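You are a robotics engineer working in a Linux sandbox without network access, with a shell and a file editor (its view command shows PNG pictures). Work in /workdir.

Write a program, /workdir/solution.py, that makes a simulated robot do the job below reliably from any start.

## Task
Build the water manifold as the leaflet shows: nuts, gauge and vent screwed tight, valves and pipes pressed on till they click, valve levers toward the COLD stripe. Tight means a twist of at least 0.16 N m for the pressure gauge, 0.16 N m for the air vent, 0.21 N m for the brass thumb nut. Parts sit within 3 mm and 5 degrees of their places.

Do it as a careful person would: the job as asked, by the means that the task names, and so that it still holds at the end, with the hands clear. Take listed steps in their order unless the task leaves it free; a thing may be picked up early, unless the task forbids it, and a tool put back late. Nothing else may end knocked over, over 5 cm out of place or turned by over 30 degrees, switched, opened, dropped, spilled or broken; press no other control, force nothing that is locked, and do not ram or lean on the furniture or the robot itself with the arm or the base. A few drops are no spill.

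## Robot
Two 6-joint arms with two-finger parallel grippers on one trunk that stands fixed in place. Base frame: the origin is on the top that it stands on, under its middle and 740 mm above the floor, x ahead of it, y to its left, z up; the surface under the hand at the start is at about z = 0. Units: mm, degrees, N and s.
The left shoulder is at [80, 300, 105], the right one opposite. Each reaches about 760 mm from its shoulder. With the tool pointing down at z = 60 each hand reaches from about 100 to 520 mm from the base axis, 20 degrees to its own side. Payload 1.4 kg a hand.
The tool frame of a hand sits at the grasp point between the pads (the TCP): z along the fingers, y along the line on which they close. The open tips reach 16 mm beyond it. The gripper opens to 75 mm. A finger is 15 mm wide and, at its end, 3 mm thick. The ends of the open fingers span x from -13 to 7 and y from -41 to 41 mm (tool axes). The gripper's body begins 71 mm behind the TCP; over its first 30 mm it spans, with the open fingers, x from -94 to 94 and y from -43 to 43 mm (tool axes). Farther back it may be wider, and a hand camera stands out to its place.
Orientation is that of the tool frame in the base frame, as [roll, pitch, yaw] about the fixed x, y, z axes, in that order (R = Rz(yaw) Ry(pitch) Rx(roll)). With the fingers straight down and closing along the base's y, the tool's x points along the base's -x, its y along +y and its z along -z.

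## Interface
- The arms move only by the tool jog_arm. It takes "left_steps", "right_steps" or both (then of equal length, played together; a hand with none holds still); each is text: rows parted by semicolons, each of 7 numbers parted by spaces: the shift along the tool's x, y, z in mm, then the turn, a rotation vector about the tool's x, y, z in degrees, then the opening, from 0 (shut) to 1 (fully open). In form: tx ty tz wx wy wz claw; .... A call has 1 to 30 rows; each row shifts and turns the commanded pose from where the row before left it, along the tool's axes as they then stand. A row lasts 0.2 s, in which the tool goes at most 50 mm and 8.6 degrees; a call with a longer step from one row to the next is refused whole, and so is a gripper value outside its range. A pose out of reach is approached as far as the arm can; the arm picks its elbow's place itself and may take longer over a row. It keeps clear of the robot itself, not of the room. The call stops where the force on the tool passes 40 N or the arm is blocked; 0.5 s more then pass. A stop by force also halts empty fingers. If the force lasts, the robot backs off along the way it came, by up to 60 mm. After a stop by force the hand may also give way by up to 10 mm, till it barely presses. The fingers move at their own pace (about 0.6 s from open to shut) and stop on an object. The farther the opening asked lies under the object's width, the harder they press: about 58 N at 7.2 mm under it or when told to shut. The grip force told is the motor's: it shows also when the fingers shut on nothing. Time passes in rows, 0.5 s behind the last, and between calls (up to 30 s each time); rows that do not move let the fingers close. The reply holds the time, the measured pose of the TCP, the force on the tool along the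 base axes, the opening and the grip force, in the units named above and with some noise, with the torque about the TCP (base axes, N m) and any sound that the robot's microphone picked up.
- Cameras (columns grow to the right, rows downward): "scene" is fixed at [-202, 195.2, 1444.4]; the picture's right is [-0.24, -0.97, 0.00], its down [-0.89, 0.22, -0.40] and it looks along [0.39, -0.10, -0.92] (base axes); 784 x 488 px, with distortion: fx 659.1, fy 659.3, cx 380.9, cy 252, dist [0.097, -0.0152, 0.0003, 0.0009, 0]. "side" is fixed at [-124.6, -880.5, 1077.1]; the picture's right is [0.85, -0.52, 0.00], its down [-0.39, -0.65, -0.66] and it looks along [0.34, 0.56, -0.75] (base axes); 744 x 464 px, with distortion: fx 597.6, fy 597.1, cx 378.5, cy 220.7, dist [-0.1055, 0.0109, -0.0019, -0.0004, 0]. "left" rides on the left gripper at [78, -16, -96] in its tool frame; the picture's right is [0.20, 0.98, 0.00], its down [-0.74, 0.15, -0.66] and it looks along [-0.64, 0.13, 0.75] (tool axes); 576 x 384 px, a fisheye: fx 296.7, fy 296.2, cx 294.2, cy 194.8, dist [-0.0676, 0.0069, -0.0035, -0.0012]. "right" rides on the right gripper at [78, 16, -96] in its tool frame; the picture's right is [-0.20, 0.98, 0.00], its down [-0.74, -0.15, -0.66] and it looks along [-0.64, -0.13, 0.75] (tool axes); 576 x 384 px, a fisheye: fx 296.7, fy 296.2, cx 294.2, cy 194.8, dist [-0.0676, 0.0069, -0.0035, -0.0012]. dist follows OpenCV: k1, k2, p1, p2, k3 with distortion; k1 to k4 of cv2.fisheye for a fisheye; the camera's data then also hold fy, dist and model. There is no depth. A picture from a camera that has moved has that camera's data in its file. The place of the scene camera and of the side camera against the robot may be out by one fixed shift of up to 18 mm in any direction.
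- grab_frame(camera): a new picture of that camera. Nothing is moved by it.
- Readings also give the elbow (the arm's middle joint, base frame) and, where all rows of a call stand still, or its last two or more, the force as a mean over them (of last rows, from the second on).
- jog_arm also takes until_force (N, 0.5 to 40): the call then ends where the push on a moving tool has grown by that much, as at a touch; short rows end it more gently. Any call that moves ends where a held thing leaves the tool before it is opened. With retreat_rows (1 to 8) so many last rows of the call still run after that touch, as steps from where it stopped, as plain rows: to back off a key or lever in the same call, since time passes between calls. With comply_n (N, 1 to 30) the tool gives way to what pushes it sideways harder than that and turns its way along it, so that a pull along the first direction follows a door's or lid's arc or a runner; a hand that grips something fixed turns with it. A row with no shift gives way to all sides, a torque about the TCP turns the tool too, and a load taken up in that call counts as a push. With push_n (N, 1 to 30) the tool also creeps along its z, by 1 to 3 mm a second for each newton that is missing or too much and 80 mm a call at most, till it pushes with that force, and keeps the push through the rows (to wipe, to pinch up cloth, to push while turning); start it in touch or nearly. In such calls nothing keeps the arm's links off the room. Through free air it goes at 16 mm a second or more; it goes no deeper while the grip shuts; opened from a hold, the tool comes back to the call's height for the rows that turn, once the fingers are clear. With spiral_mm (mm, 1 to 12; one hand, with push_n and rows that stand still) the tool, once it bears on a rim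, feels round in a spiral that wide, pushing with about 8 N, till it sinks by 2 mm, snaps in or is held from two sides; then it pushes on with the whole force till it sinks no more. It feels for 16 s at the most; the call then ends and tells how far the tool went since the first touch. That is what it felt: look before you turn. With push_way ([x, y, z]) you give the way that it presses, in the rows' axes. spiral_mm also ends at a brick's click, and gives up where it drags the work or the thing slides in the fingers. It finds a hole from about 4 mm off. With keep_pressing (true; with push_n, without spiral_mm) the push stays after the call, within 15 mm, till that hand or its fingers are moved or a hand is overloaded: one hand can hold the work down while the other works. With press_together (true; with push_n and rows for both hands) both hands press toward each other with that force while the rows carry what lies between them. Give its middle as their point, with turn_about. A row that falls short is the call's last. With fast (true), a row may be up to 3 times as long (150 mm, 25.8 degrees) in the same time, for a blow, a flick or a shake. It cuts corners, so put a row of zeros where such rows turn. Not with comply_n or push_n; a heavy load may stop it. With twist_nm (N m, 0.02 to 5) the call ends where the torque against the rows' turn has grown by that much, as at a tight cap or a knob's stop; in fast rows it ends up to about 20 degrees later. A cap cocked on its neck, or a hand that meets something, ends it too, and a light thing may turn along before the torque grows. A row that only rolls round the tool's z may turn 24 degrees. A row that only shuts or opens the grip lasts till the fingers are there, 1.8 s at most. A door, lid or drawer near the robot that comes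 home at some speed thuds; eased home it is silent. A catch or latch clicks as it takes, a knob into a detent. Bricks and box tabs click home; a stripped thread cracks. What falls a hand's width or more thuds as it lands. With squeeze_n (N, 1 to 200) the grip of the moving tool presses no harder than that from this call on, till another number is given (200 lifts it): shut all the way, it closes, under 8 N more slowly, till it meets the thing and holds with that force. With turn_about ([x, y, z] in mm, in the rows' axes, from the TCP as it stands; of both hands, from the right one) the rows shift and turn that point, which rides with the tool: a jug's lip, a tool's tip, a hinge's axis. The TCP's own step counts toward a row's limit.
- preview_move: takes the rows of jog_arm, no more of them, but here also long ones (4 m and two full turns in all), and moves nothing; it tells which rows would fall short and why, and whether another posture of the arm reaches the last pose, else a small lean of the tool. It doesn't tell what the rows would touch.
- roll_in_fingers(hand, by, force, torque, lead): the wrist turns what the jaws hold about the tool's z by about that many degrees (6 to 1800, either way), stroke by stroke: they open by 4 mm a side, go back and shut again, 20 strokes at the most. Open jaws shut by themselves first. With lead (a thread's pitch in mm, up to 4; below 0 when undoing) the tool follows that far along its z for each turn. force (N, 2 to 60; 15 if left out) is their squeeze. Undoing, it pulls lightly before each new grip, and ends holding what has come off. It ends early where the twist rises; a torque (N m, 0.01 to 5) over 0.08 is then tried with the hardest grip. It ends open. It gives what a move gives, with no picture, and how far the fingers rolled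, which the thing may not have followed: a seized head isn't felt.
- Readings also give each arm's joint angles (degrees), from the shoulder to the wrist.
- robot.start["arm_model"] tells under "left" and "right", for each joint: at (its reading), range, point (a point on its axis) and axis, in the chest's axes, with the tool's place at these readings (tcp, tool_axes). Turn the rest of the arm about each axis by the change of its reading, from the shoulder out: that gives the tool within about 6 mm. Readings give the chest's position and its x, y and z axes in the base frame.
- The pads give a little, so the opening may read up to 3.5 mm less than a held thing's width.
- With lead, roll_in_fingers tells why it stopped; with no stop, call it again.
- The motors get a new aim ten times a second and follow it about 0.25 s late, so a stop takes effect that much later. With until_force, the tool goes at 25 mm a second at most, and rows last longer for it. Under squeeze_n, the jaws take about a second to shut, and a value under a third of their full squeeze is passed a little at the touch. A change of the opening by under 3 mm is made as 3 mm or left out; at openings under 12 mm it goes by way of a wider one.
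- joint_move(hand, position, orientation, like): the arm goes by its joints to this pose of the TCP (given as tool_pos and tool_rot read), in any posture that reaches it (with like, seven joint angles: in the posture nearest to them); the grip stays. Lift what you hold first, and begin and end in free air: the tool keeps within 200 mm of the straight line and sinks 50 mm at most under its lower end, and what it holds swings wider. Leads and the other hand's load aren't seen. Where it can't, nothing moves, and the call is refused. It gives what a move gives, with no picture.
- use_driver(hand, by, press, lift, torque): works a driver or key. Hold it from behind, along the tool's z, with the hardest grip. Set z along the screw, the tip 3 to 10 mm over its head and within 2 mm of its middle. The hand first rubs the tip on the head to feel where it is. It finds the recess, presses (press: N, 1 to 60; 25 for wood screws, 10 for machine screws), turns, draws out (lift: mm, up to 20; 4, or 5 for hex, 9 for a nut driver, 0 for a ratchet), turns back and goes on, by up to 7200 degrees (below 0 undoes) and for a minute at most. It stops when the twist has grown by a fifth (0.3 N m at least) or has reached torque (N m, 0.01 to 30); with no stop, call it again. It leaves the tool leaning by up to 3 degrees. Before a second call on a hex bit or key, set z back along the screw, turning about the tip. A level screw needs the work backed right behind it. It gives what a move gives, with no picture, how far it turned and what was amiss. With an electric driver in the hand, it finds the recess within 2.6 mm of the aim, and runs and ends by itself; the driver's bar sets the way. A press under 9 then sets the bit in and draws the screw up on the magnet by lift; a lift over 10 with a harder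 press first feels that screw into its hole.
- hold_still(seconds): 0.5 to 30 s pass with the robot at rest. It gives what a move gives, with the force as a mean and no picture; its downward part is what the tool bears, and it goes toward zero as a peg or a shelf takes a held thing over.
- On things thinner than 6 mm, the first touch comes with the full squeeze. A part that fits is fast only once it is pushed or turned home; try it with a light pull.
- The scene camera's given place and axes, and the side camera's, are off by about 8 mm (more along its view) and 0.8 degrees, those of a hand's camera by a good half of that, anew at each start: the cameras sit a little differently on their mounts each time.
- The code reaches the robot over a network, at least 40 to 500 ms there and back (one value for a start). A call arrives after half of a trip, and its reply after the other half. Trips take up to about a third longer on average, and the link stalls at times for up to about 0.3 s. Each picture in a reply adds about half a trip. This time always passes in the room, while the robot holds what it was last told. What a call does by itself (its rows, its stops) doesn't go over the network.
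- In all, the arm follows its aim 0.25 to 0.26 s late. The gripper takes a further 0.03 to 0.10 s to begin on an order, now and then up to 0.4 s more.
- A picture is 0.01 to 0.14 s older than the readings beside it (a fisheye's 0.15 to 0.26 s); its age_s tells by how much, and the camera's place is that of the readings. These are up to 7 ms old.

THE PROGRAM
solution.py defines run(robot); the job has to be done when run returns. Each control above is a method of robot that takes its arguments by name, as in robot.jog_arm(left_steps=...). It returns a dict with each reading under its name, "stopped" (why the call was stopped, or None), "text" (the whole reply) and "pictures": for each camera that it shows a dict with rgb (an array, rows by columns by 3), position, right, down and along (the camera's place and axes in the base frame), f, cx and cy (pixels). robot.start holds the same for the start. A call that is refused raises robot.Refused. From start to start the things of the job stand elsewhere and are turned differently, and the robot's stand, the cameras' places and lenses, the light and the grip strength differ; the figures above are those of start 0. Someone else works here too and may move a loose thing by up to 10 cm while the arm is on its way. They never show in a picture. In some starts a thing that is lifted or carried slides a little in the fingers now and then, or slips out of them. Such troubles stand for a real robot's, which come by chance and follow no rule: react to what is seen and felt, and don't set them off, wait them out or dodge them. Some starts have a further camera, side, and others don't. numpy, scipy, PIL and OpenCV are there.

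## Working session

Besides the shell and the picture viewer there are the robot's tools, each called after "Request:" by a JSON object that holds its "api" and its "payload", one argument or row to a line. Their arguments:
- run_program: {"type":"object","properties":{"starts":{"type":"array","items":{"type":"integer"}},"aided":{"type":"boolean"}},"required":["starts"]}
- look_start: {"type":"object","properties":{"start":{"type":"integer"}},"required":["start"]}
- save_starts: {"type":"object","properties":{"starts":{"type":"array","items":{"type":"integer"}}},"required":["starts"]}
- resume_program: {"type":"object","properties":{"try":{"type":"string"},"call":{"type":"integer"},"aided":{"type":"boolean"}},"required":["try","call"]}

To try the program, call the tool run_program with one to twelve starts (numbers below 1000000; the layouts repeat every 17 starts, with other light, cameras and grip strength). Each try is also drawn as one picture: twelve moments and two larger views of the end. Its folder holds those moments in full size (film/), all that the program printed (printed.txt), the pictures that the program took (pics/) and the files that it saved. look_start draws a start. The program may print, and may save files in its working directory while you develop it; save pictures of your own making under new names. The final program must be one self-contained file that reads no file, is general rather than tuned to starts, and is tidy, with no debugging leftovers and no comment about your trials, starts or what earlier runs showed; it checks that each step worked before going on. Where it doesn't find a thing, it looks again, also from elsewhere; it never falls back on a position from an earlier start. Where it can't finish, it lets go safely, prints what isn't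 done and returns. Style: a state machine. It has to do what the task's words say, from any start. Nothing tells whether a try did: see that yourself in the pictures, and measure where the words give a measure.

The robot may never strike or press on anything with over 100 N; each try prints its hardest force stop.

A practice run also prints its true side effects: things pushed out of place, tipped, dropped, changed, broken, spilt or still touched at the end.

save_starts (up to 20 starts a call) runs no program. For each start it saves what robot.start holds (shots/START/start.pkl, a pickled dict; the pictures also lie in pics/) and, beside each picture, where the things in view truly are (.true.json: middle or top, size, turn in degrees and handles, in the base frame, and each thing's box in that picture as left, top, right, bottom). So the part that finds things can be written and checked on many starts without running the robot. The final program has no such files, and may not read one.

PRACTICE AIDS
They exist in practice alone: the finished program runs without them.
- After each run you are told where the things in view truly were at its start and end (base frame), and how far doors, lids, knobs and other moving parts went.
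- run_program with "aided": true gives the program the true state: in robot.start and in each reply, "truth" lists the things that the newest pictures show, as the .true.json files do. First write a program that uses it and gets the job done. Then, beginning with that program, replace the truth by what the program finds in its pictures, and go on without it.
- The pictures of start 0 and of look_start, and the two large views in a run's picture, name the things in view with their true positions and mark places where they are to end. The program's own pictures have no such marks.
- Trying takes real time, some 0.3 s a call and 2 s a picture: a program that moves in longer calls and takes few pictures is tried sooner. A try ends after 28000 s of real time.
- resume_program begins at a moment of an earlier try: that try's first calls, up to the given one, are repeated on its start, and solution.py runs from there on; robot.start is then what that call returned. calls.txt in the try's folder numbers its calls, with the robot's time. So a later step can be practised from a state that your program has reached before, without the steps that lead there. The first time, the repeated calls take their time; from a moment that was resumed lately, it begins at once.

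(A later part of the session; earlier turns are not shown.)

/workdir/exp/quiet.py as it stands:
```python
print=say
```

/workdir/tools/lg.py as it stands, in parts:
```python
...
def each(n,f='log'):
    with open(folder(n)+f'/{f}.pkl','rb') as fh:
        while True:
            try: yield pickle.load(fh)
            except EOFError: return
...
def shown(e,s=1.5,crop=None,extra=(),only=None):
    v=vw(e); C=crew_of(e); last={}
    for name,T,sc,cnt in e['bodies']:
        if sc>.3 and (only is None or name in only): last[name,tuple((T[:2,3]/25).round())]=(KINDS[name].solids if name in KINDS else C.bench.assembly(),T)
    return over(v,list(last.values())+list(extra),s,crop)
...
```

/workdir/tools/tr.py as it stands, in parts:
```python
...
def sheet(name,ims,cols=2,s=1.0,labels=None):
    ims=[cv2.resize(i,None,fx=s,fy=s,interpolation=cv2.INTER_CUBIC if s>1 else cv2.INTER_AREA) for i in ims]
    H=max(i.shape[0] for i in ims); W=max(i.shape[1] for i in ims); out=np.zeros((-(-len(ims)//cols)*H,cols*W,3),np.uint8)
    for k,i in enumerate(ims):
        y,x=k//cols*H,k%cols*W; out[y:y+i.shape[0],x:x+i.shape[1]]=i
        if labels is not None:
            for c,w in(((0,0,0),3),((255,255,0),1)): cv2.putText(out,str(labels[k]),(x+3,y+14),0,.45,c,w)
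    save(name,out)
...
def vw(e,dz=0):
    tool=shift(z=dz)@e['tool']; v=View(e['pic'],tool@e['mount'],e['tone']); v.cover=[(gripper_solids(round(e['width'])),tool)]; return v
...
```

Request:
{"api": "run_program", "payload": {
  "starts": [358,359,360,362,363,365,366,367,368,369,371,373],
  "aided": false
}}

```text
start 358: the program ran to its end; ended at 2338 s after 998 calls; force stops 1, the hardest at 42 N; side effects: none; picture: runs/023_start358/film.png
truly, at the start (base frame, mm): manifold backplate middle [301.0, 95.0, 34.0], turned -89.0 degrees; red banded manifold bar middle [435.0, 344.0, 27.0], turned -1.0 degrees; blue banded manifold bar middle [462.0, 414.0, 27.0], turned 0.0 degrees; clamp bar middle [422.0, 560.0, 17.0], turned 136.0 degrees; clamp bar middle [481.0, 234.0, 6.0], turned 163.0 degrees; brass thumb nut middle [301.0, 599.0, 7.0], turned -146.0 degrees; brass thumb nut middle [653.0, 512.0, 7.0], turned 95.0 degrees; pressure gauge middle [191.0, -301.0, 18.0], turned 116.0 degrees; air vent middle [485.0, -205.0, 23.0], turned 152.0 degrees; red shutoff valve middle [205.0, -146.0, 11.0], turned -115.0 degrees; red shutoff valve middle [138.0, 111.0, 11.0], turned 69.0 degrees; red shutoff valve middle [578.0, -236.0, 11.0], turned -101.0 degrees; blue shutoff valve middle [471.0, 63.0, 11.0], turned -53.0 degrees; blue shutoff valve middle [478.0, -73.0, 11.0], turned -90.0 degrees; blue shutoff valve middle [504.0, -4.0, 11.0], turned 95.0 degrees; red pipe tail middle [439.0, -145.0, 48.0], turned -90.0 degrees
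truly, at the end (base frame, mm): manifold backplate middle [300.0, 95.0, 34.0], turned -89.0 degrees; red banded manifold bar middle [338.0, 87.0, 41.0], turned -89.0 degrees; blue banded manifold bar middle [263.0, 85.0, 41.0], turned -89.0 degrees; clamp bar middle [302.0, -33.0, 48.0], turned 90.0 degrees; clamp bar middle [299.0, 223.0, 48.0], turned -90.0 degrees; brass thumb nut middle [298.0, 223.0, 61.0], turned 147.0 degrees; brass thumb nut middle [303.0, -33.0, 61.0], turned 74.0 degrees; pressure gauge middle [264.0, 10.0, 66.0], turned -115.0 degrees; air vent middle [339.0, 12.0, 76.0], turned -4.0 degrees; red shutoff valve middle [331.0, 124.0, 76.0], turned -89.0 degrees; red shutoff valve middle [330.0, 180.0, 76.0], turned -89.0 degrees; red shutoff valve middle [332.0, 68.0, 76.0], turned -88.0 degrees; blue shutoff valve middle [256.0, 122.0, 76.0], turned -89.0 degrees; blue shutoff valve middle [255.0, 178.0, 76.0], turned -88.0 degrees; blue shutoff valve middle [256.0, 66.0, 76.0], turned -91.0 degrees; red pipe tail middle [338.0, 68.0, 123.0], turned -59.0 degrees

start 359: the program ran to its end; ended at 2090 s after 1021 calls; force stops 0; side effects: none; picture: runs/023_start359/film.png
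truly, at the start (base frame, mm): manifold backplate middle [325.0, 50.0, 34.0], turned -90.0 degrees; red banded manifold bar middle [423.0, 296.0, 27.0], turned 0.0 degrees; blue banded manifold bar middle [445.0, 362.0, 27.0], turned -3.0 degrees; clamp bar middle [289.0, 609.0, 18.0], turned 88.0 degrees; clamp bar middle [173.0, 212.0, 6.0], turned -37.0 degrees; brass thumb nut middle [265.0, 616.0, 7.0], turned -153.0 degrees; brass thumb nut middle [466.0, 453.0, 7.0], turned -94.0 degrees; pressure gauge middle [260.0, -171.0, 18.0], turned -128.0 degrees; air vent middle [511.0, -207.0, 17.0], turned -11.0 degrees; red shutoff valve middle [131.0, 41.0, 11.0], turned -1.0 degrees; red shutoff valve middle [453.0, 73.0, 11.0], turned -141.0 degrees; red shutoff valve middle [306.0, -302.0, 11.0], turned 119.0 degrees; blue shutoff valve middle [505.0, -90.0, 11.0], turned -131.0 degrees; blue shutoff valve middle [331.0, -448.0, 11.0], turned 23.0 degrees; blue shutoff valve middle [152.0, -291.0, 11.0], turned 126.0 degrees; red pipe tail middle [439.0, -195.0, 48.0], turned -90.0 degrees
truly, at the end (base frame, mm): manifold backplate middle [325.0, 50.0, 34.0], turned -90.0 degrees; red banded manifold bar middle [362.0, 42.0, 41.0], turned -90.0 degrees; blue banded manifold bar middle [288.0, 41.0, 41.0], turned -90.0 degrees; clamp bar middle [325.0, -78.0, 48.0], turned 90.0 degrees; clamp bar middle [324.0, 178.0, 48.0], turned 90.0 degrees; brass thumb nut middle [325.0, -78.0, 61.0], turned 166.0 degrees; brass thumb nut middle [325.0, 178.0, 61.0], turned -144.0 degrees; pressure gauge middle [287.0, -34.0, 66.0], turned 68.0 degrees; air vent middle [362.0, -33.0, 76.0], turned 119.0 degrees; red shutoff valve middle [356.0, 79.0, 76.0], turned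 -90.0 degrees; red shutoff valve middle [355.0, 23.0, 76.0], turned -91.0 degrees; red shutoff valve middle [356.0, 135.0, 76.0], turned -91.0 degrees; blue shutoff valve middle [281.0, 22.0, 76.0], turned -91.0 degrees; blue shutoff valve middle [281.0, 78.0, 76.0], turned -90.0 degrees; blue shutoff valve middle [282.0, 134.0, 76.0], turned -91.0 degrees; red pipe tail middle [362.0, 23.0, 123.0], turned -60.0 degrees

start 360: the program ran to its end; ended at 1904 s after 1107 calls; force stops 0; side effects: none; picture: runs/023_start360/film.png
truly, at the start (base frame, mm): manifold backplate middle [320.0, -328.0, 34.0], turned 179.0 degrees; red banded manifold bar middle [196.0, -129.0, 27.0], turned 167.0 degrees; blue banded manifold bar middle [311.0, -22.0, 27.0], turned 6.0 degrees; clamp bar middle [402.0, 208.0, 16.0], turned -102.0 degrees; clamp bar middle [519.0, 133.0, 6.0], turned 157.0 degrees; brass thumb nut middle [218.0, 91.0, 7.0], turned -115.0 degrees; brass thumb nut middle [367.0, 225.0, 7.0], turned 18.0 degrees; pressure gauge middle [462.0, -632.0, 26.0], turned -174.0 degrees; air vent middle [371.0, -466.0, 15.0], turned -74.0 degrees; red shutoff valve middle [415.0, -813.0, 11.0], turned 123.0 degrees; red shutoff valve middle [215.0, -478.0, 11.0], turned -24.0 degrees; red shutoff valve middle [560.0, -777.0, 11.0], turned -41.0 degrees; blue shutoff valve middle [188.0, -772.0, 11.0], turned -172.0 degrees; blue shutoff valve middle [173.0, -648.0, 11.0], turned -114.0 degrees; blue shutoff valve middle [601.0, -537.0, 11.0], turned 84.0 degrees; red pipe tail middle [418.0, -543.0, 48.0], turned -91.0 degrees
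truly, at the end (base frame, mm): manifold backplate middle [320.0, -328.0, 34.0], turned 179.0 degrees; red banded manifold bar middle [311.0, -364.0, 41.0], turned 179.0 degrees; blue banded manifold bar middle [313.0, -289.0, 41.0], turned 179.0 degrees; clamp bar middle [449.0, -330.0, 48.0], turned 178.0 degrees; clamp bar middle [192.0, -324.0, 48.0], turned -2.0 degrees; brass thumb nut middle [448.0, -330.0, 61.0], turned -9.0 degrees; brass thumb nut middle [192.0, -325.0, 61.0], turned -49.0 degrees; pressure gauge middle [238.0, -288.0, 66.0], turned 164.0 degrees; air vent middle [236.0, -363.0, 76.0], turned 108.0 degrees; red shutoff valve middle [349.0, -359.0, 76.0], turned 179.0 degrees; red shutoff valve middle [405.0, -360.0, 76.0], turned 179.0 degrees; red shutoff valve middle [292.0, -358.0, 76.0], turned -180.0 degrees; blue shutoff valve middle [350.0, -284.0, 76.0], turned 178.0 degrees; blue shutoff valve middle [406.0, -285.0, 76.0], turned 179.0 degrees; blue shutoff valve middle [294.0, -283.0, 76.0], turned 178.0 degrees; red pipe tail middle [404.0, -366.0, 123.0], turned -76.0 degrees

start 362: the program ran to its end; ended at 1944 s after 952 calls; force stops 1, the hardest at 42 N; side effects: none; picture: runs/023_start362/film.png
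truly, at the start (base frame, mm): manifold backplate middle [380.0, 117.0, 34.0], turned -66.0 degrees; red banded manifold bar middle [357.0, 349.0, 27.0], turned -1.0 degrees; blue banded manifold bar middle [399.0, 405.0, 27.0], turned 0.0 degrees; clamp bar middle [547.0, 468.0, 6.0], turned -65.0 degrees; clamp bar middle [102.0, 528.0, 6.0], turned -178.0 degrees; brass thumb nut middle [393.0, 588.0, 7.0], turned 146.0 degrees; brass thumb nut middle [209.0, 298.0, 7.0], turned -93.0 degrees; pressure gauge middle [552.0, -159.0, 18.0], turned -39.0 degrees; air vent middle [513.0, -289.0, 15.0], turned 38.0 degrees; red shutoff valve middle [629.0, -230.0, 11.0], turned -20.0 degrees; red shutoff valve middle [396.0, -402.0, 11.0], turned 81.0 degrees; red shutoff valve middle [312.0, -396.0, 11.0], turned 36.0 degrees; blue shutoff valve middle [319.0, -116.0, 11.0], turned -122.0 degrees; blue shutoff valve middle [285.0, -294.0, 11.0], turned -120.0 degrees; blue shutoff valve middle [282.0, -195.0, 11.0], turned 136.0 degrees; red pipe tail middle [439.0, -145.0, 48.0], turned -90.0 degrees
truly, at the end (base frame, mm): manifold backplate middle [380.0, 117.0, 34.0], turned -66.0 degrees; red banded manifold bar middle [419.0, 123.0, 41.0], turned -66.0 degrees; blue banded manifold bar middle [350.0, 93.0, 41.0], turned -66.0 degrees; clamp bar middle [328.0, 234.0, 48.0], turned -67.0 degrees; clamp bar middle [432.0, 0.0, 48.0], turned -66.0 degrees; brass thumb nut middle [328.0, 234.0, 61.0], turned -87.0 degrees; brass thumb nut middle [432.0, 0.0, 61.0], turned 143.0 degrees; pressure gauge middle [381.0, 25.0, 66.0], turned 79.0 degrees; air vent middle [449.0, 55.0, 76.0], turned -93.0 degrees; red shutoff valve middle [398.0, 155.0, 76.0],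 turned -66.0 degrees; red shutoff valve middle [376.0, 206.0, 76.0], turned -66.0 degrees; red shutoff valve middle [421.0, 103.0, 76.0], turned -66.0 degrees; blue shutoff valve middle [330.0, 125.0, 76.0], turned -66.0 degrees; blue shutoff valve middle [307.0, 176.0, 76.0], turned -67.0 degrees; blue shutoff valve middle [352.0, 73.0, 76.0], turned -66.0 degrees; red pipe tail middle [404.0, 157.0, 123.0], turned -82.0 degrees

start 363: the program ran to its end; ended at 2290 s after 983 calls; force stops 0; side effects: none; picture: runs/023_start363/film.png
truly, at the start (base frame, mm): manifold backplate middle [325.0, 100.0, 34.0], turned -90.0 degrees; red banded manifold bar middle [448.0, 356.0, 27.0], turned 0.0 degrees; blue banded manifold bar middle [396.0, 412.0, 27.0], turned 1.0 degrees; clamp bar middle [464.0, 471.0, 6.0], turned 92.0 degrees; clamp bar middle [311.0, 577.0, 19.0], turned 175.0 degrees; brass thumb nut middle [626.0, 410.0, 7.0], turned 73.0 degrees; brass thumb nut middle [381.0, 610.0, 7.0], turned -17.0 degrees; pressure gauge middle [529.0, -200.0, 18.0], turned -145.0 degrees; air vent middle [478.0, -272.0, 23.0], turned -164.0 degrees; red shutoff valve middle [607.0, -270.0, 11.0], turned 157.0 degrees; red shutoff valve middle [283.0, -231.0, 11.0], turned -149.0 degrees; red shutoff valve middle [168.0, 128.0, 11.0], turned 70.0 degrees; blue shutoff valve middle [543.0, -277.0, 11.0], turned -12.0 degrees; blue shutoff valve middle [472.0, -76.0, 11.0], turned -82.0 degrees; blue shutoff valve middle [158.0, -118.0, 11.0], turned 86.0 degrees; red pipe tail middle [439.0, -145.0, 48.0], turned -90.0 degrees
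truly, at the end (base frame, mm): manifold backplate middle [325.0, 100.0, 34.0], turned -90.0 degrees; red banded manifold bar middle [362.0, 90.0, 41.0], turned -90.0 degrees; blue banded manifold bar middle [288.0, 90.0, 41.0], turned -90.0 degrees; clamp bar middle [324.0, -28.0, 48.0], turned 89.0 degrees; clamp bar middle [324.0, 228.0, 48.0], turned 89.0 degrees; brass thumb nut middle [325.0, -28.0, 61.0], turned -159.0 degrees; brass thumb nut middle [325.0, 228.0, 61.0], turned -76.0 degrees; pressure gauge middle [288.0, 15.0, 66.0], turned 132.0 degrees; air vent middle [362.0, 15.0, 76.0], turned 95.0 degrees; red shutoff valve middle [356.0, 71.0, 76.0], turned -90.0 degrees; red shutoff valve middle [356.0, 127.0, 76.0], turned -90.0 degrees; red shutoff valve middle [356.0, 183.0, 76.0], turned -90.0 degrees; blue shutoff valve middle [282.0, 127.0, 76.0], turned -90.0 degrees; blue shutoff valve middle [282.0, 71.0, 76.0], turned -89.0 degrees; blue shutoff valve middle [282.0, 183.0, 76.0], turned -89.0 degrees; red pipe tail middle [362.0, 71.0, 123.0], turned -60.0 degrees

start 365: the program ran to its end; ended at 2138 s after 1221 calls; force stops 0; side effects: none; picture: runs/023_start365/film.png
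truly, at the start (base frame, mm): manifold backplate middle [165.0, 30.0, 34.0], turned 92.0 degrees; red banded manifold bar middle [293.0, 245.0, 27.0], turned 175.0 degrees; blue banded manifold bar middle [399.0, 305.0, 27.0], turned 0.0 degrees; clamp bar middle [397.0, 497.0, 6.0], turned -92.0 degrees; clamp bar middle [451.0, 410.0, 11.0], turned 176.0 degrees; brass thumb nut middle [119.0, 397.0, 7.0], turned 58.0 degrees; brass thumb nut middle [481.0, 404.0, 7.0], turned -69.0 degrees; pressure gauge middle [544.0, -365.0, 18.0], turned 145.0 degrees; air vent middle [335.0, -427.0, 15.0], turned -39.0 degrees; red shutoff valve middle [295.0, -227.0, 11.0], turned 33.0 degrees; red shutoff valve middle [230.0, -424.0, 11.0], turned -119.0 degrees; red shutoff valve middle [207.0, -333.0, 11.0], turned 127.0 degrees; blue shutoff valve middle [584.0, -244.0, 11.0], turned 117.0 degrees; blue shutoff valve middle [393.0, -124.0, 11.0], turned 69.0 degrees; blue shutoff valve middle [632.0, -347.0, 11.0], turned 14.0 degrees; red pipe tail middle [439.0, -245.0, 48.0], turned -90.0 degrees
truly, at the end (base frame, mm): manifold backplate middle [165.0, 30.0, 34.0], turned 92.0 degrees; red banded manifold bar middle [128.0, 37.0, 41.0], turned 92.0 degrees; blue banded manifold bar middle [203.0, 39.0, 41.0], turned 92.0 degrees; clamp bar middle [170.0, -99.0, 48.0], turned 92.0 degrees; clamp bar middle [160.0, 157.0, 48.0], turned 92.0 degrees; brass thumb nut middle [170.0, -98.0, 61.0], turned -35.0 degrees; brass thumb nut middle [161.0, 157.0, 61.0], turned 74.0 degrees; pressure gauge middle [201.0, 114.0, 66.0], turned 56.0 degrees; air vent middle [125.0, 112.0, 76.0], turned 55.0 degrees; red shutoff valve middle [135.0, 0.0, 76.0], turned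 95.0 degrees; red shutoff valve middle [133.0, 56.0, 76.0], turned 93.0 degrees; red shutoff valve middle [137.0, -56.0, 76.0], turned 91.0 degrees; blue shutoff valve middle [209.0, 58.0, 76.0], turned 92.0 degrees; blue shutoff valve middle [212.0, -54.0, 76.0], turned 91.0 degrees; blue shutoff valve middle [210.0, 2.0, 76.0], turned 92.0 degrees; red pipe tail middle [127.0, 56.0, 123.0], turned -28.0 degrees

start 366: the program ran to its end; ended at 2180 s after 1059 calls; force stops 0; side effects: none; picture: runs/023_start366/film.png
truly, at the start (base frame, mm): manifold backplate middle [272.0, 107.0, 34.0], turned 88.0 degrees; red banded manifold bar middle [165.0, 604.0, 27.0], turned 178.0 degrees; blue banded manifold bar middle [291.0, 347.0, 27.0], turned 8.0 degrees; clamp bar middle [296.0, 495.0, 22.0], turned -106.0 degrees; clamp bar middle [475.0, 528.0, 11.0], turned 90.0 degrees; brass thumb nut middle [439.0, 561.0, 7.0], turned 39.0 degrees; brass thumb nut middle [393.0, 416.0, 7.0], turned -86.0 degrees; pressure gauge middle [634.0, -102.0, 18.0], turned 161.0 degrees; air vent middle [105.0, -173.0, 15.0], turned -162.0 degrees; red shutoff valve middle [575.0, -217.0, 11.0], turned 64.0 degrees; red shutoff valve middle [166.0, -186.0, 11.0], turned -109.0 degrees; red shutoff valve middle [407.0, 156.0, 11.0], turned -160.0 degrees; blue shutoff valve middle [425.0, 1.0, 11.0], turned 176.0 degrees; blue shutoff valve middle [445.0, -75.0, 11.0], turned -70.0 degrees; blue shutoff valve middle [192.0, -285.0, 11.0], turned -105.0 degrees; red pipe tail middle [439.0, -145.0, 48.0], turned -90.0 degrees
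truly, at the end (base frame, mm): manifold backplate middle [275.0, 105.0, 34.0], turned 87.0 degrees; red banded manifold bar middle [238.0, 116.0, 41.0], turned 87.0 degrees; blue banded manifold bar middle [313.0, 111.0, 41.0], turned 87.0 degrees; clamp bar middle [280.0, 233.0, 48.0], turned -93.0 degrees; clamp bar middle [268.0, -23.0, 48.0], turned -93.0 degrees; brass thumb nut middle [269.0, -23.0, 61.0], turned 159.0 degrees; brass thumb nut middle [281.0, 233.0, 61.0], turned 60.0 degrees; pressure gauge middle [317.0, 186.0, 66.0], turned 82.0 degrees; air vent middle [241.0, 191.0, 76.0], turned 150.0 degrees; red shutoff valve middle [239.0, 23.0, 76.0], turned 87.0 degrees; red shutoff valve middle [245.0, 134.0, 76.0], turned 88.0 degrees; red shutoff valve middle [242.0, 78.0, 76.0], turned 87.0 degrees; blue shutoff valve middle [315.0, 18.0, 76.0], turned 87.0 degrees; blue shutoff valve middle [318.0, 74.0, 76.0], turned 88.0 degrees; blue shutoff valve middle [320.0, 131.0, 76.0], turned 92.0 degrees; red pipe tail middle [233.0, 23.0, 123.0], turned -47.0 degrees

start 367: the program ran to its end; ended at 2301 s after 1218 calls; force stops 0; side effects: none; picture: runs/023_start367/film.png
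truly, at the start (base frame, mm): manifold backplate middle [278.0, 193.0, 34.0], turned 111.0 degrees; red banded manifold bar middle [463.0, 449.0, 27.0], turned 0.0 degrees; blue banded manifold bar middle [348.0, 515.0, 27.0], turned -3.0 degrees; clamp bar middle [500.0, 625.0, 6.0], turned 91.0 degrees; clamp bar middle [208.0, 704.0, 15.0], turned -103.0 degrees; brass thumb nut middle [236.0, 730.0, 7.0], turned 124.0 degrees; brass thumb nut middle [476.0, 365.0, 7.0], turned -15.0 degrees; pressure gauge middle [561.0, -106.0, 18.0], turned 44.0 degrees; air vent middle [472.0, 62.0, 15.0], turned -63.0 degrees; red shutoff valve middle [481.0, 195.0, 11.0], turned 5.0 degrees; red shutoff valve middle [296.0, -83.0, 11.0], turned -146.0 degrees; red shutoff valve middle [536.0, -180.0, 11.0], turned 161.0 degrees; blue shutoff valve middle [301.0, -313.0, 11.0], turned 101.0 degrees; blue shutoff valve middle [55.0, -144.0, 11.0], turned -49.0 degrees; blue shutoff valve middle [217.0, -254.0, 11.0], turned -7.0 degrees; red pipe tail middle [439.0, -45.0, 48.0], turned -90.0 degrees
truly, at the end (base frame, mm): manifold backplate middle [278.0, 193.0, 34.0], turned 111.0 degrees; red banded manifold bar middle [239.0, 188.0, 41.0], turned 111.0 degrees; blue banded manifold bar middle [310.0, 214.0, 41.0], turned 111.0 degrees; clamp bar middle [324.0, 73.0, 48.0], turned 111.0 degrees; clamp bar middle [232.0, 313.0, 48.0], turned 111.0 degrees; brass thumb nut middle [232.0, 312.0, 61.0], turned -106.0 degrees; brass thumb nut middle [324.0, 73.0, 61.0], turned 128.0 degrees; pressure gauge middle [283.0, 284.0, 66.0], turned 69.0 degrees; air vent middle [213.0, 258.0, 76.0], turned 87.0 degrees; red shutoff valve middle [258.0, 155.0, 76.0], turned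 111.0 degrees; red shutoff valve middle [239.0, 207.0, 76.0], turned 109.0 degrees; red shutoff valve middle [278.0, 103.0, 76.0], turned 111.0 degrees; blue shutoff valve middle [349.0, 129.0, 76.0], turned 111.0 degrees; blue shutoff valve middle [329.0, 181.0, 76.0], turned 111.0 degrees; blue shutoff valve middle [309.0, 234.0, 76.0], turned 114.0 degrees; red pipe tail middle [272.0, 101.0, 123.0], turned -84.0 degrees

start 368: the program ran to its end; ended at 1553 s after 642 calls; force stops 0; side effects: none; picture: runs/023_start368/film.png
truly, at the start (base frame, mm): manifold backplate middle [353.0, 177.0, 34.0], turned -16.0 degrees; red banded manifold bar middle [454.0, 351.0, 27.0], turned 2.0 degrees; blue banded manifold bar middle [448.0, 415.0, 27.0], turned 3.0 degrees; clamp bar middle [292.0, 579.0, 6.0], turned 108.0 degrees; clamp bar middle [580.0, 515.0, 6.0], turned -26.0 degrees; brass thumb nut middle [616.0, 480.0, 7.0], turned -6.0 degrees; brass thumb nut middle [465.0, 548.0, 7.0], turned -178.0 degrees; pressure gauge middle [496.0, -66.0, 18.0], turned -90.0 degrees; air vent middle [510.0, -232.0, 16.0], turned 78.0 degrees; red shutoff valve middle [173.0, -141.0, 11.0], turned 93.0 degrees; red shutoff valve middle [538.0, -317.0, 11.0], turned 130.0 degrees; red shutoff valve middle [250.0, -223.0, 11.0], turned 64.0 degrees; blue shutoff valve middle [269.0, -35.0, 11.0], turned 57.0 degrees; blue shutoff valve middle [389.0, -52.0, 11.0], turned -112.0 degrees; blue shutoff valve middle [267.0, -146.0, 11.0], turned 147.0 degrees; red pipe tail middle [439.0, -145.0, 48.0], turned -90.0 degrees
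truly, at the end (base frame, mm): manifold backplate middle [353.0, 177.0, 34.0], turned -16.0 degrees; red banded manifold bar middle [371.0, 210.0, 41.0], turned -16.0 degrees; blue banded manifold bar middle [350.0, 138.0, 41.0], turned -16.0 degrees; clamp bar middle [477.0, 141.0, 48.0], turned 164.0 degrees; clamp bar middle [229.0, 211.0, 48.0], turned 164.0 degrees; brass thumb nut middle [616.0, 480.0, 7.0], turned -6.0 degrees; brass thumb nut middle [465.0, 548.0, 7.0], turned -178.0 degrees; pressure gauge middle [496.0, -66.0, 18.0], turned -90.0 degrees; air vent middle [510.0, -232.0, 16.0], turned 78.0 degrees; red shutoff valve middle [173.0, -141.0, 11.0], turned 93.0 degrees; red shutoff valve middle [538.0, -317.0, 11.0], turned 130.0 degrees; red shutoff valve middle [250.0, -223.0, 11.0], turned 64.0 degrees; blue shutoff valve middle [269.0, -35.0, 11.0], turned 57.0 degrees; blue shutoff valve middle [389.0, -52.0, 11.0], turned -112.0 degrees; blue shutoff valve middle [267.0, -146.0, 11.0], turned 147.0 degrees; red pipe tail middle [439.0, -145.0, 48.0], turned -90.0 degrees

start 369: the program ran to its end; ended at 1900 s after 912 calls; force stops 0; side effects: none; picture: runs/023_start369/film.png
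truly, at the start (base frame, mm): manifold backplate middle [327.0, 31.0, 34.0], turned -88.0 degrees; red banded manifold bar middle [381.0, 252.0, 27.0], turned 1.0 degrees; blue banded manifold bar middle [395.0, 307.0, 27.0], turned -2.0 degrees; clamp bar middle [212.0, 417.0, 6.0], turned 22.0 degrees; clamp bar middle [531.0, 446.0, 20.0], turned 105.0 degrees; brass thumb nut middle [430.0, 404.0, 7.0], turned -91.0 degrees; brass thumb nut middle [538.0, 452.0, 7.0], turned -101.0 degrees; pressure gauge middle [491.0, -90.0, 18.0], turned -105.0 degrees; air vent middle [520.0, -199.0, 15.0], turned 68.0 degrees; red shutoff valve middle [178.0, -11.0, 11.0], turned 59.0 degrees; red shutoff valve middle [320.0, -335.0, 11.0], turned -65.0 degrees; red shutoff valve middle [605.0, -278.0, 11.0], turned 47.0 degrees; blue shutoff valve middle [449.0, -556.0, 11.0], turned 73.0 degrees; blue shutoff valve middle [203.0, -387.0, 11.0], turned 176.0 degrees; blue shutoff valve middle [157.0, -315.0, 11.0], turned 57.0 degrees; red pipe tail middle [439.0, -245.0, 48.0], turned -90.0 degrees
truly, at the end (base frame, mm): manifold backplate middle [326.0, 31.0, 34.0], turned -88.0 degrees; red banded manifold bar middle [364.0, 24.0, 41.0], turned -88.0 degrees; blue banded manifold bar middle [289.0, 20.0, 41.0], turned -88.0 degrees; clamp bar middle [321.0, 159.0, 48.0], turned -88.0 degrees; clamp bar middle [331.0, -97.0, 48.0], turned 92.0 degrees; brass thumb nut middle [321.0, 159.0, 61.0], turned -141.0 degrees; brass thumb nut middle [332.0, -97.0, 61.0], turned -122.0 degrees; pressure gauge middle [292.0, -55.0, 66.0], turned -73.0 degrees; air vent middle [367.0, -51.0, 76.0], turned 84.0 degrees; red shutoff valve middle [356.0, 61.0, 76.0], turned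 -87.0 degrees; red shutoff valve middle [354.0, 117.0, 76.0], turned -87.0 degrees; red shutoff valve middle [358.0, 5.0, 76.0], turned -88.0 degrees; blue shutoff valve middle [284.0, 1.0, 76.0], turned -89.0 degrees; blue shutoff valve middle [281.0, 57.0, 76.0], turned -88.0 degrees; blue shutoff valve middle [279.0, 113.0, 76.0], turned -89.0 degrees; red pipe tail middle [362.0, 61.0, 123.0], turned -59.0 degrees

start 371: the program ran to its end; ended at 2006 s after 920 calls; force stops 0; side effects: none; picture: runs/023_start371/film.png
truly, at the start (base frame, mm): manifold backplate middle [298.0, -16.0, 34.0], turned 2.0 degrees; red banded manifold bar middle [327.0, 134.0, 27.0], turned 172.0 degrees; blue banded manifold bar middle [385.0, 212.0, 27.0], turned 0.0 degrees; clamp bar middle [272.0, 404.0, 6.0], turned 48.0 degrees; clamp bar middle [478.0, 384.0, 18.0], turned 109.0 degrees; brass thumb nut middle [678.0, 146.0, 7.0], turned 107.0 degrees; brass thumb nut middle [453.0, 377.0, 7.0], turned -4.0 degrees; pressure gauge middle [510.0, -458.0, 18.0], turned 108.0 degrees; air vent middle [470.0, -600.0, 15.0], turned -118.0 degrees; red shutoff valve middle [210.0, -314.0, 11.0], turned 25.0 degrees; red shutoff valve middle [229.0, -625.0, 11.0], turned -155.0 degrees; red shutoff valve middle [626.0, -496.0, 11.0], turned -150.0 degrees; blue shutoff valve middle [74.0, -486.0, 11.0], turned 99.0 degrees; blue shutoff valve middle [200.0, -203.0, 11.0], turned -37.0 degrees; blue shutoff valve middle [135.0, -361.0, 11.0], turned 175.0 degrees; red pipe tail middle [373.0, -242.0, 48.0], turned -81.0 degrees
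truly, at the end (base frame, mm): manifold backplate middle [297.0, -16.0, 34.0], turned 2.0 degrees; red banded manifold bar middle [304.0, 22.0, 41.0], turned 2.0 degrees; blue banded manifold bar middle [306.0, -54.0, 41.0], turned 2.0 degrees; clamp bar middle [425.0, -13.0, 48.0], turned 2.0 degrees; clamp bar middle [168.0, -21.0, 48.0], turned 2.0 degrees; brass thumb nut middle [425.0, -12.0, 61.0], turned 116.0 degrees; brass thumb nut middle [169.0, -21.0, 61.0], turned 109.0 degrees; pressure gauge middle [381.0, -51.0, 66.0], turned 39.0 degrees; air vent middle [379.0, 24.0, 76.0], turned 47.0 degrees; red shutoff valve middle [323.0, 16.0, 76.0], turned 1.0 degrees; red shutoff valve middle [267.0, 14.0, 76.0], turned 1.0 degrees; red shutoff valve middle [211.0, 12.0, 76.0], turned 1.0 degrees; blue shutoff valve middle [269.0, -61.0, 76.0], turned 0.0 degrees; blue shutoff valve middle [325.0, -60.0, 76.0], turned 1.0 degrees; blue shutoff valve middle [213.0, -63.0, 76.0], turned 1.0 degrees; red pipe tail middle [323.0, 22.0, 123.0], turned -43.0 degrees

start 373: the program ran to its end; ended at 1829 s after 904 calls; force stops 0; side effects: none; picture: runs/023_start373/film.png
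truly, at the start (base frame, mm): manifold backplate middle [298.0, 33.0, 34.0], turned -92.0 degrees; red banded manifold bar middle [399.0, 235.0, 27.0], turned 0.0 degrees; blue banded manifold bar middle [303.0, 313.0, 27.0], turned -178.0 degrees; clamp bar middle [466.0, 470.0, 6.0], turned 18.0 degrees; clamp bar middle [308.0, 508.0, 6.0], turned -132.0 degrees; brass thumb nut middle [581.0, 419.0, 7.0], turned 15.0 degrees; brass thumb nut middle [318.0, 558.0, 7.0], turned -62.0 degrees; pressure gauge middle [564.0, -458.0, 26.0], turned -91.0 degrees; air vent middle [388.0, -228.0, 15.0], turned -46.0 degrees; red shutoff valve middle [267.0, -410.0, 11.0], turned -178.0 degrees; red shutoff valve middle [448.0, -31.0, 11.0], turned -162.0 degrees; red shutoff valve middle [167.0, -400.0, 11.0], turned 73.0 degrees; blue shutoff valve middle [305.0, -252.0, 11.0], turned -165.0 degrees; blue shutoff valve middle [504.0, -166.0, 11.0], turned 65.0 degrees; blue shutoff valve middle [119.0, 13.0, 11.0], turned 144.0 degrees; red pipe tail middle [481.0, -269.0, 48.0], turned -76.0 degrees
truly, at the end (base frame, mm): manifold backplate middle [298.0, 33.0, 34.0], turned -92.0 degrees; red banded manifold bar middle [335.0, 22.0, 41.0], turned -92.0 degrees; blue banded manifold bar middle [261.0, 26.0, 41.0], turned -92.0 degrees; clamp bar middle [302.0, 161.0, 48.0], turned 87.0 degrees; clamp bar middle [293.0, -95.0, 48.0], turned 87.0 degrees; brass thumb nut middle [293.0, -95.0, 61.0], turned 0.0 degrees; brass thumb nut middle [303.0, 161.0, 61.0], turned 43.0 degrees; pressure gauge middle [258.0, -49.0, 66.0], turned 57.0 degrees; air vent middle [332.0, -53.0, 76.0], turned 135.0 degrees; red shutoff valve middle [330.0, 59.0, 76.0], turned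 -92.0 degrees; red shutoff valve middle [328.0, 3.0, 76.0], turned -92.0 degrees; red shutoff valve middle [332.0, 115.0, 76.0], turned -92.0 degrees; blue shutoff valve middle [258.0, 119.0, 76.0], turned -92.0 degrees; blue shutoff valve middle [254.0, 7.0, 76.0], turned -92.0 degrees; blue shutoff valve middle [256.0, 63.0, 76.0], turned -95.0 degrees; red pipe tail middle [338.0, 115.0, 123.0], turned -17.0 degrees
```

```bash
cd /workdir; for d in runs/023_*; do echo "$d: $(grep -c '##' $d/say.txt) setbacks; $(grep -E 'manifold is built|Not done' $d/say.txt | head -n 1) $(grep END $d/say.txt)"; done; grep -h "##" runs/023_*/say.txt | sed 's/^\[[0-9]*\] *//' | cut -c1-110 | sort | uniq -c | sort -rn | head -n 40
```

```text
runs/023_start358: 1 setbacks; [2338] The manifold is built. [2338] END cpu 152 MB 213 pics 180
runs/023_start359: 7 setbacks; [2090] The manifold is built. [2090] END cpu 170 MB 237 pics 198
runs/023_start360: 2 setbacks; [1904] The manifold is built. [1904] END cpu 140 MB 205 pics 169
runs/023_start362: 4 setbacks; [1944] The manifold is built. [1944] END cpu 160 MB 240 pics 174
runs/023_start363: 1 setbacks; [2290] The manifold is built. [2290] END cpu 151 MB 212 pics 174
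runs/023_start365: 11 setbacks; [2138] The manifold is built. [2138] END cpu 171 MB 206 pics 198
runs/023_start366: 5 setbacks; [2180] The manifold is built. [2180] END cpu 151 MB 205 pics 183
runs/023_start367: 6 setbacks; [2301] The manifold is built. [2301] END cpu 168 MB 231 pics 200
runs/023_start368: 10 setbacks; [1553] Not done: the clamp of panel 3 is not fitted. [1553] END cpu 401 MB 238 pics 226
runs/023_start369: 0 setbacks; [1900] The manifold is built. [1900] END cpu 138 MB 205 pics 167
runs/023_start371: 6 setbacks; [2006] The manifold is built. [2006] END cpu 138 MB 225 pics 169
runs/023_start373: 5 setbacks; [1829] The manifold is built. [1829] END cpu 141 MB 238 pics 167
      9 ## Setback the left arm would meet the robot 
      8 ## Setback the gauge is not made out 
      7 ## Setback the clamp is not made out 
      5 ## Setback the fingers did not get hold of the clamp 
      5 ## Setback the clamp does not go onto its seat 
      3 ## Setback the right arm would meet the robot 
      3 ## Setback the red valve does not come up 
      3 ## Setback the blue valve does not come up 
      2 ## Setback the nut does not go onto its seat 
      2 ## Setback the left arm did not get there: it is out of reach 
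      1 ## Setback there is no way to grip the red valve 
      1 ## Setback the right hand met something 
      1 ## Setback the right hand does not come to rest where it should 
      1 ## Setback the right arm did not get there: stopped in row 5 (right hand): the held thing left the tool; the c
      1 ## Setback the red bar does not come up 
      1 ## Setback the nut is not made out 
      1 ## Setback the left arm did not get there: stopped in row 7 (left hand): the held thing left the tool; the com
      1 ## Setback the fingers did not get hold of the blue valve 
      1 ## Setback the clamp is not on its seat 
      1 ## Setback the blue valve is not made out 
      1 ## Setback the blue pipe does not go onto its seat 
```

```bash
cd /workdir; grep -v "Setback in state\|Not done" runs/023_start368/say.txt | awk -F'[][]' '$2>=300' | cut -c1-210 | head -n 120
```

```text
[302]    #40 feel 0.92 [0.4, -0.0, -0.0] [-0.1, -0.2, 0.0]
[309] PICK 3:clamp ([307.4, 40.0, 5.8], 0.45)
[309]    route right grip 8  tilt 40 finish 7 onward 7
[314]    anchor False
[325]    #41 took q0.68 [308.5, 39.4, 6.1] width 21.0 F [0.5, 1.1, -1.8]
[325] CARRY 3:clamp 
[325]    #42 feel 0.63 [-0.1, -0.3, -2.3] [0.3, 0.1, -0.3]
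[325] ENTER 3:clamp 
[330]    #43 feel 0.56 [0.3, 0.1, -0.4] [0.1, 0.2, 0.2]
[330]    #43 seat [('assembly', 0.52, 480)] [1.1, -0.7, 0.9, -0.1, -0.2, -0.0]
[336]    peck [4.8, 5.1, 24.5] tilt 42 F [6.4, 3.8, 4.3]
[343]    peck [0.7, 0.9, 12.8] tilt 40 F [5.9, 5.0, 1.1]
[345]    laid True [0.4, 0.8, 6.2]
[348] CHECK 3:clamp 
[348]    #44 seat [('assembly', 0.4, 923)] [-0.3, -0.7, 0.2, -0.2, -0.2, -0.1]
[348]    placed? fit 0.54 n67 share 0.69 vis 1.00 [1.0, -0.1, 0.3, -0.2, 0.0, 0.1] turned 0 fast True
[348] PICK 2:clamp ([573.7, 514.7, 11.1], 0.46)
[348]    route left grip 8  tilt 37 finish 7 onward 7
[354]    anchor False
[366]    #45 took q0.96 [581.3, 519.7, 7.2] width 21.0 F [7.6, 1.7, 0.2]
[366] CARRY 2:clamp 
[366]    #46 feel 0.62 [-1.1, 0.4, -2.0] [-0.3, -0.3, 0.1]
[366] ENTER 2:clamp 
[376]    #47 feel 0.65 [0.2, 0.1, -0.5] [-0.1, 0.1, -0.4]
[376]    #47 seat [('assembly', 0.53, 826)] [-1.0, -0.0, -0.2, 0.0, -0.4, 0.3]
[382]    peck [-0.0, -0.5, 11.5] tilt 40 F [1.7, 1.1, 1.6]
[384]    laid True [-0.0, 0.1, 0.9]
[388] CHECK 2:clamp 
[388]    #48 seat [('assembly', 0.44, 1036)] [-0.8, 0.4, -0.1, -0.3, -0.3, 0.3]
[388]    placed? fit 0.33 n51 share 0.08 vis 1.00 [-0.0, -0.2, 0.9, 0.1, -0.0, 0.1] turned 0 fast True
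[388]   ## Setback the clamp is not on its seat 
[388] RECOVER 2:clamp 
[388] INSPECT 2:clamp ([605.8, 189.0, 11.0], 0.24)
[402] SEARCH left lacking ['clamp'] -> CHOOSE
[408] SEARCH left lacking ['clamp'] -> CHOOSE
[414] SEARCH left lacking ['clamp'] -> CHOOSE
[414] INSPECT 2:clamp ([273.7, 187.2, 40.8], 0.45)
[424] SEARCH left lacking ['clamp'] -> CHOOSE
[429] SEARCH left lacking ['clamp'] -> CHOOSE
[429] INSPECT 2:clamp ([329.5, 239.2, 17.0], 0.37)
[439]   ## Setback the clamp is not made out 
[439] RECOVER 2:clamp 
[439] INSPECT 2:clamp ([329.5, 239.2, 17.0], 0.37)
[444]   ## Setback the clamp is not made out 
[444] RECOVER 2:clamp 
[444] INSPECT 2:clamp ([408.1, 218.9, 28.8], 0.34)
[452] INSPECT 2:clamp ([329.5, 239.2, 17.0], 0.37)
[464] SEARCH left lacking ['clamp'] -> CHOOSE
[469] SEARCH left lacking ['clamp'] -> CHOOSE
[474] SEARCH left lacking ['clamp'] -> CHOOSE
[481]    anchor False
[485] SEARCH right lacking ['clamp'] -> CHOOSE
[485] INSPECT 2:clamp ([355.1, -562.4, 50.5], 0.43)
[492] SEARCH right lacking ['clamp'] -> CHOOSE
[497] SEARCH right lacking ['clamp'] -> CHOOSE
[502] SEARCH right lacking ['clamp'] -> CHOOSE
[502] SEARCH right lacking ['clamp'] -> CHOOSE
[506] SEARCH right lacking ['clamp', 'red valve'] -> CHOOSE
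[509] SEARCH right lacking ['clamp', 'red valve'] -> CHOOSE
[509] INSPECT 2:clamp ([344.0, 125.2, 12.2], 0.3)
[518]    anchor False
[522] PICK 2:clamp ([232.7, 178.6, 58.7], 0.6)
[522]    route left grip 61  tilt 28 finish 999 onward 87
[541] SEARCH left lacking ['clamp', 'red valve'] -> CHOOSE
[545] SEARCH left lacking ['clamp', 'red valve'] -> CHOOSE
[550] SEARCH left lacking ['clamp', 'red valve'] -> CHOOSE
[556]    anchor False
[560] SEARCH right lacking ['clamp', 'red valve'] -> CHOOSE
[564] SEARCH right lacking ['clamp', 'red valve'] -> CHOOSE
[571] SEARCH right lacking ['clamp', 'red valve'] -> CHOOSE
[576] SEARCH right lacking ['clamp', 'red valve'] -> CHOOSE
[580] SEARCH right lacking ['clamp'] -> CHOOSE
[586]    anchor False
[590] SEARCH left lacking ['clamp'] -> CHOOSE
[597] SEARCH left lacking ['clamp'] -> CHOOSE
[605] SEARCH left lacking ['clamp'] -> CHOOSE
[609] SEARCH left lacking ['clamp'] -> CHOOSE
[615]    anchor False
[619] SEARCH right lacking ['clamp'] -> CHOOSE
[626] SEARCH right lacking ['clamp'] -> CHOOSE
[632] SEARCH right lacking ['clamp'] -> CHOOSE
[636] SEARCH right lacking ['clamp'] -> CHOOSE
[641]    anchor False
[645] SEARCH left lacking ['clamp'] -> CHOOSE
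[650] SEARCH left lacking ['clamp'] -> CHOOSE
[650] SEARCH left lacking ['clamp'] -> CHOOSE
[654]    cpu 9
[654] SEARCH left lacking [] -> CHOOSE
[654]    stock gauge [497, -66, 21] 0.75, red valve [248, -225, 12] 0.57, blue valve [389, -51, 11] 0.64, blue valve [269, -35, 11] 0.64, red valve [172, -142, 11] 0.54, red valve [538, -320, 12] 0.63, vent [50
[654] PICK 2:clamp ([376.2, 232.4, 17.1], 0.55)
[654]    route left grip 58 [6.5, -11.3, -24.0] tilt 27 finish 999 onward 86
[680]   ## Setback the fingers did not get hold of the clamp 
[680] RECOVER 2:clamp 
[680] PICK 2:clamp ([331.8, 207.0, 55.3], 0.7)
[680]    route left grip 31  tilt 12 finish 999 onward 26
[693] SEARCH left lacking ['clamp'] -> CHOOSE
[698] SEARCH left lacking ['clamp'] -> CHOOSE
[704]    anchor False
[708] SEARCH right lacking ['clamp'] -> CHOOSE
[713] SEARCH right lacking ['clamp'] -> CHOOSE
[717] SEARCH right lacking ['clamp'] -> CHOOSE
[720] SEARCH right lacking ['clamp'] -> CHOOSE
[726] SEARCH right lacking ['clamp'] -> CHOOSE
[731]    anchor False
[735] SEARCH left lacking ['clamp'] -> CHOOSE
[740] SEARCH left lacking ['clamp'] -> CHOOSE
[744] SEARCH left lacking ['clamp', 'red valve'] -> CHOOSE
[749] SEARCH left lacking ['clamp', 'red valve'] -> CHOOSE
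[755]    anchor False
[759] SEARCH right lacking ['clamp', 'red valve'] -> CHOOSE
[762] SEARCH right lacking ['clamp', 'red valve'] -> CHOOSE
[768] SEARCH right lacking ['clamp', 'red valve'] -> CHOOSE
[773] SEARCH right lacking ['clamp', 'red valve'] -> CHOOSE
[778]    anchor False
[782] SEARCH left lacking ['clamp', 'red valve'] -> CHOOSE
[788] SEARCH left lacking ['clamp'] -> CHOOSE
[792] SEARCH left lacking ['clamp'] -> CHOOSE
[795] SEARCH left lacking ['clamp'] -> CHOOSE
[795] SEARCH left lacking ['clamp'] -> INSPECT
[795]    stock gauge [495, -70, 17] 0.75, red valve [251, -225, 12] 0.59, blue valve [390, -52, 11] 0.64, blue valve [269, -36, 12] 0.64, red valve [537, -319, 12] 0.69, vent [508, -234, 15] 0.71, nut [617, 482
```

```bash
cd /workdir/tools; cat tr.py | head -n 40; cat > t120.py <<'EOF'
from lg import *
ims=[]
for e in each('023_start368'):
    if e['n'] in (44,48):
        v=vw(e); ims.append(cv2.resize(v.rgb,None,fx=1.5,fy=1.5)); ims.append(shown(e,1.5))
        print(e['n'],e['tag'],e['tone'],[(b[0],round(b[2],2),b[3]) for b in e['bodies']])
    if e['n']>48: break
sheet(ims,2)
EOF
python t120.py
```

```text
import pickle,glob,sys,numpy as np,cv2
from S import *
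np.set_printoptions(precision=2,suppress=True,linewidth=190)
def load(n,f='trace'): return pickle.load(open(glob.glob(f'/workdir/runs/{n}')[0]+f'/{f}.pkl','rb'))
def extra(e): return [l for l in (e['text'] or '').split('\n') if l and not l.startswith(('left_','right_','chest','time_s')) and 'joints allow' not in l]
def save(name,rgb): cv2.imwrite(f'/workdir/v/{name}.png',np.ascontiguousarray(rgb[...,::-1]))
def sheet(name,ims,cols=2,s=1.0,labels=None):
    ims=[cv2.resize(i,None,fx=s,fy=s,interpolation=cv2.INTER_CUBIC if s>1 else cv2.INTER_AREA) for i in ims]
    H=max(i.shape[0] for i in ims); W=max(i.shape[1] for i in ims); out=np.zeros((-(-len(ims)//cols)*H,cols*W,3),np.uint8)
    for k,i in enumerate(ims):
        y,x=k//cols*H,k%cols*W; out[y:y+i.shape[0],x:x+i.shape[1]]=i
        if labels is not None:
            for c,w in(((0,0,0),3),((255,255,0),1)): cv2.putText(out,str(labels[k]),(x+3,y+14),0,.45,c,w)
    save(name,out)
def gam(im): return (255*(im/255.)**.75).astype(np.uint8)
def over(v,bodies,s=2,crop=None,others=()):
    im=cv2.resize(gam(v.rgb),None,fx=s,fy=s,interpolation=cv2.INTER_CUBIC)
    for solids,T in bodies:
        o=trace(v,solids,T,others,2.)
        for p in v.project(apply(T,o.points)):
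            x,y=((p+.5)*s-.5).round().astype(int); im[max(y-(s>2),0):y+1,max(x-(s>2),0):x+1]=(0,255,0)
    return im if crop is None else im[max(0,int(crop[1]*s)):int(crop[3]*s),max(0,int(crop[0]*s)):int(crop[2]*s)]
import json
def truth(n): return json.load(open(f'/workdir/shots/{n%17}/pics/000_scene.true.json'))['things']
def start(n): return pickle.load(open(f'/workdir/shots/{n}/start.pkl','rb'))
PAL=np.array([[150,110,60],[190,190,190],[20,20,20],[255,0,0],[0,60,255],[255,220,0],[255,120,0]],np.float32)
def clsimg(v): return (v.chances/255.@PAL).clip(0,255).astype(np.uint8)
def ortho(v,im,z=0,step=1):
    P=map_places()[::step,::step]; uv=v.project(np.dstack([P,np.full(P.shape[:2],z)])); o=sample(im,uv); o[~v.inside(uv,0)]=0
    return o[::-1,::-1]
def vw(e,dz=0):
    tool=shift(z=dz)@e['tool']; v=View(e['pic'],tool@e['mount'],e['tone']); v.cover=[(gripper_solids(round(e['width'])),tool)]; return v
def desc(s):
    T=s.fit.pose; return f"{s.kind.name} {apply(T,s.kind.middle).round(1).tolist()} tilt {angle_between(T[:3,2],UP):.0f} sh {s.share:.2f} fit {s.fit.score:.2f}"
44 check see_placed look [ 0.14 -0.26  4.84] [('assembly', 0.4, 923), ('clamp', 0.54, 67)]
48 check see_placed look [ 0.2  -0.29  4.79] [('assembly', 0.44, 1036), ('clamp', 0.33, 51)]Traceback (most recent call last):
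  File "/workdir/tools/t120.py", line 8, in <module>
    sheet(ims,2)
    ~~~~~^^^^^^^
  File "/workdir/tools/tr.py", line 8, in sheet
    ims=[cv2.resize(i,None,fx=s,fy=s,interpolation=cv2.INTER_CUBIC if s>1 else cv2.INTER_AREA) for i in ims]
                                                                                                        ^^^
TypeError: 'int' object is not iterable
```

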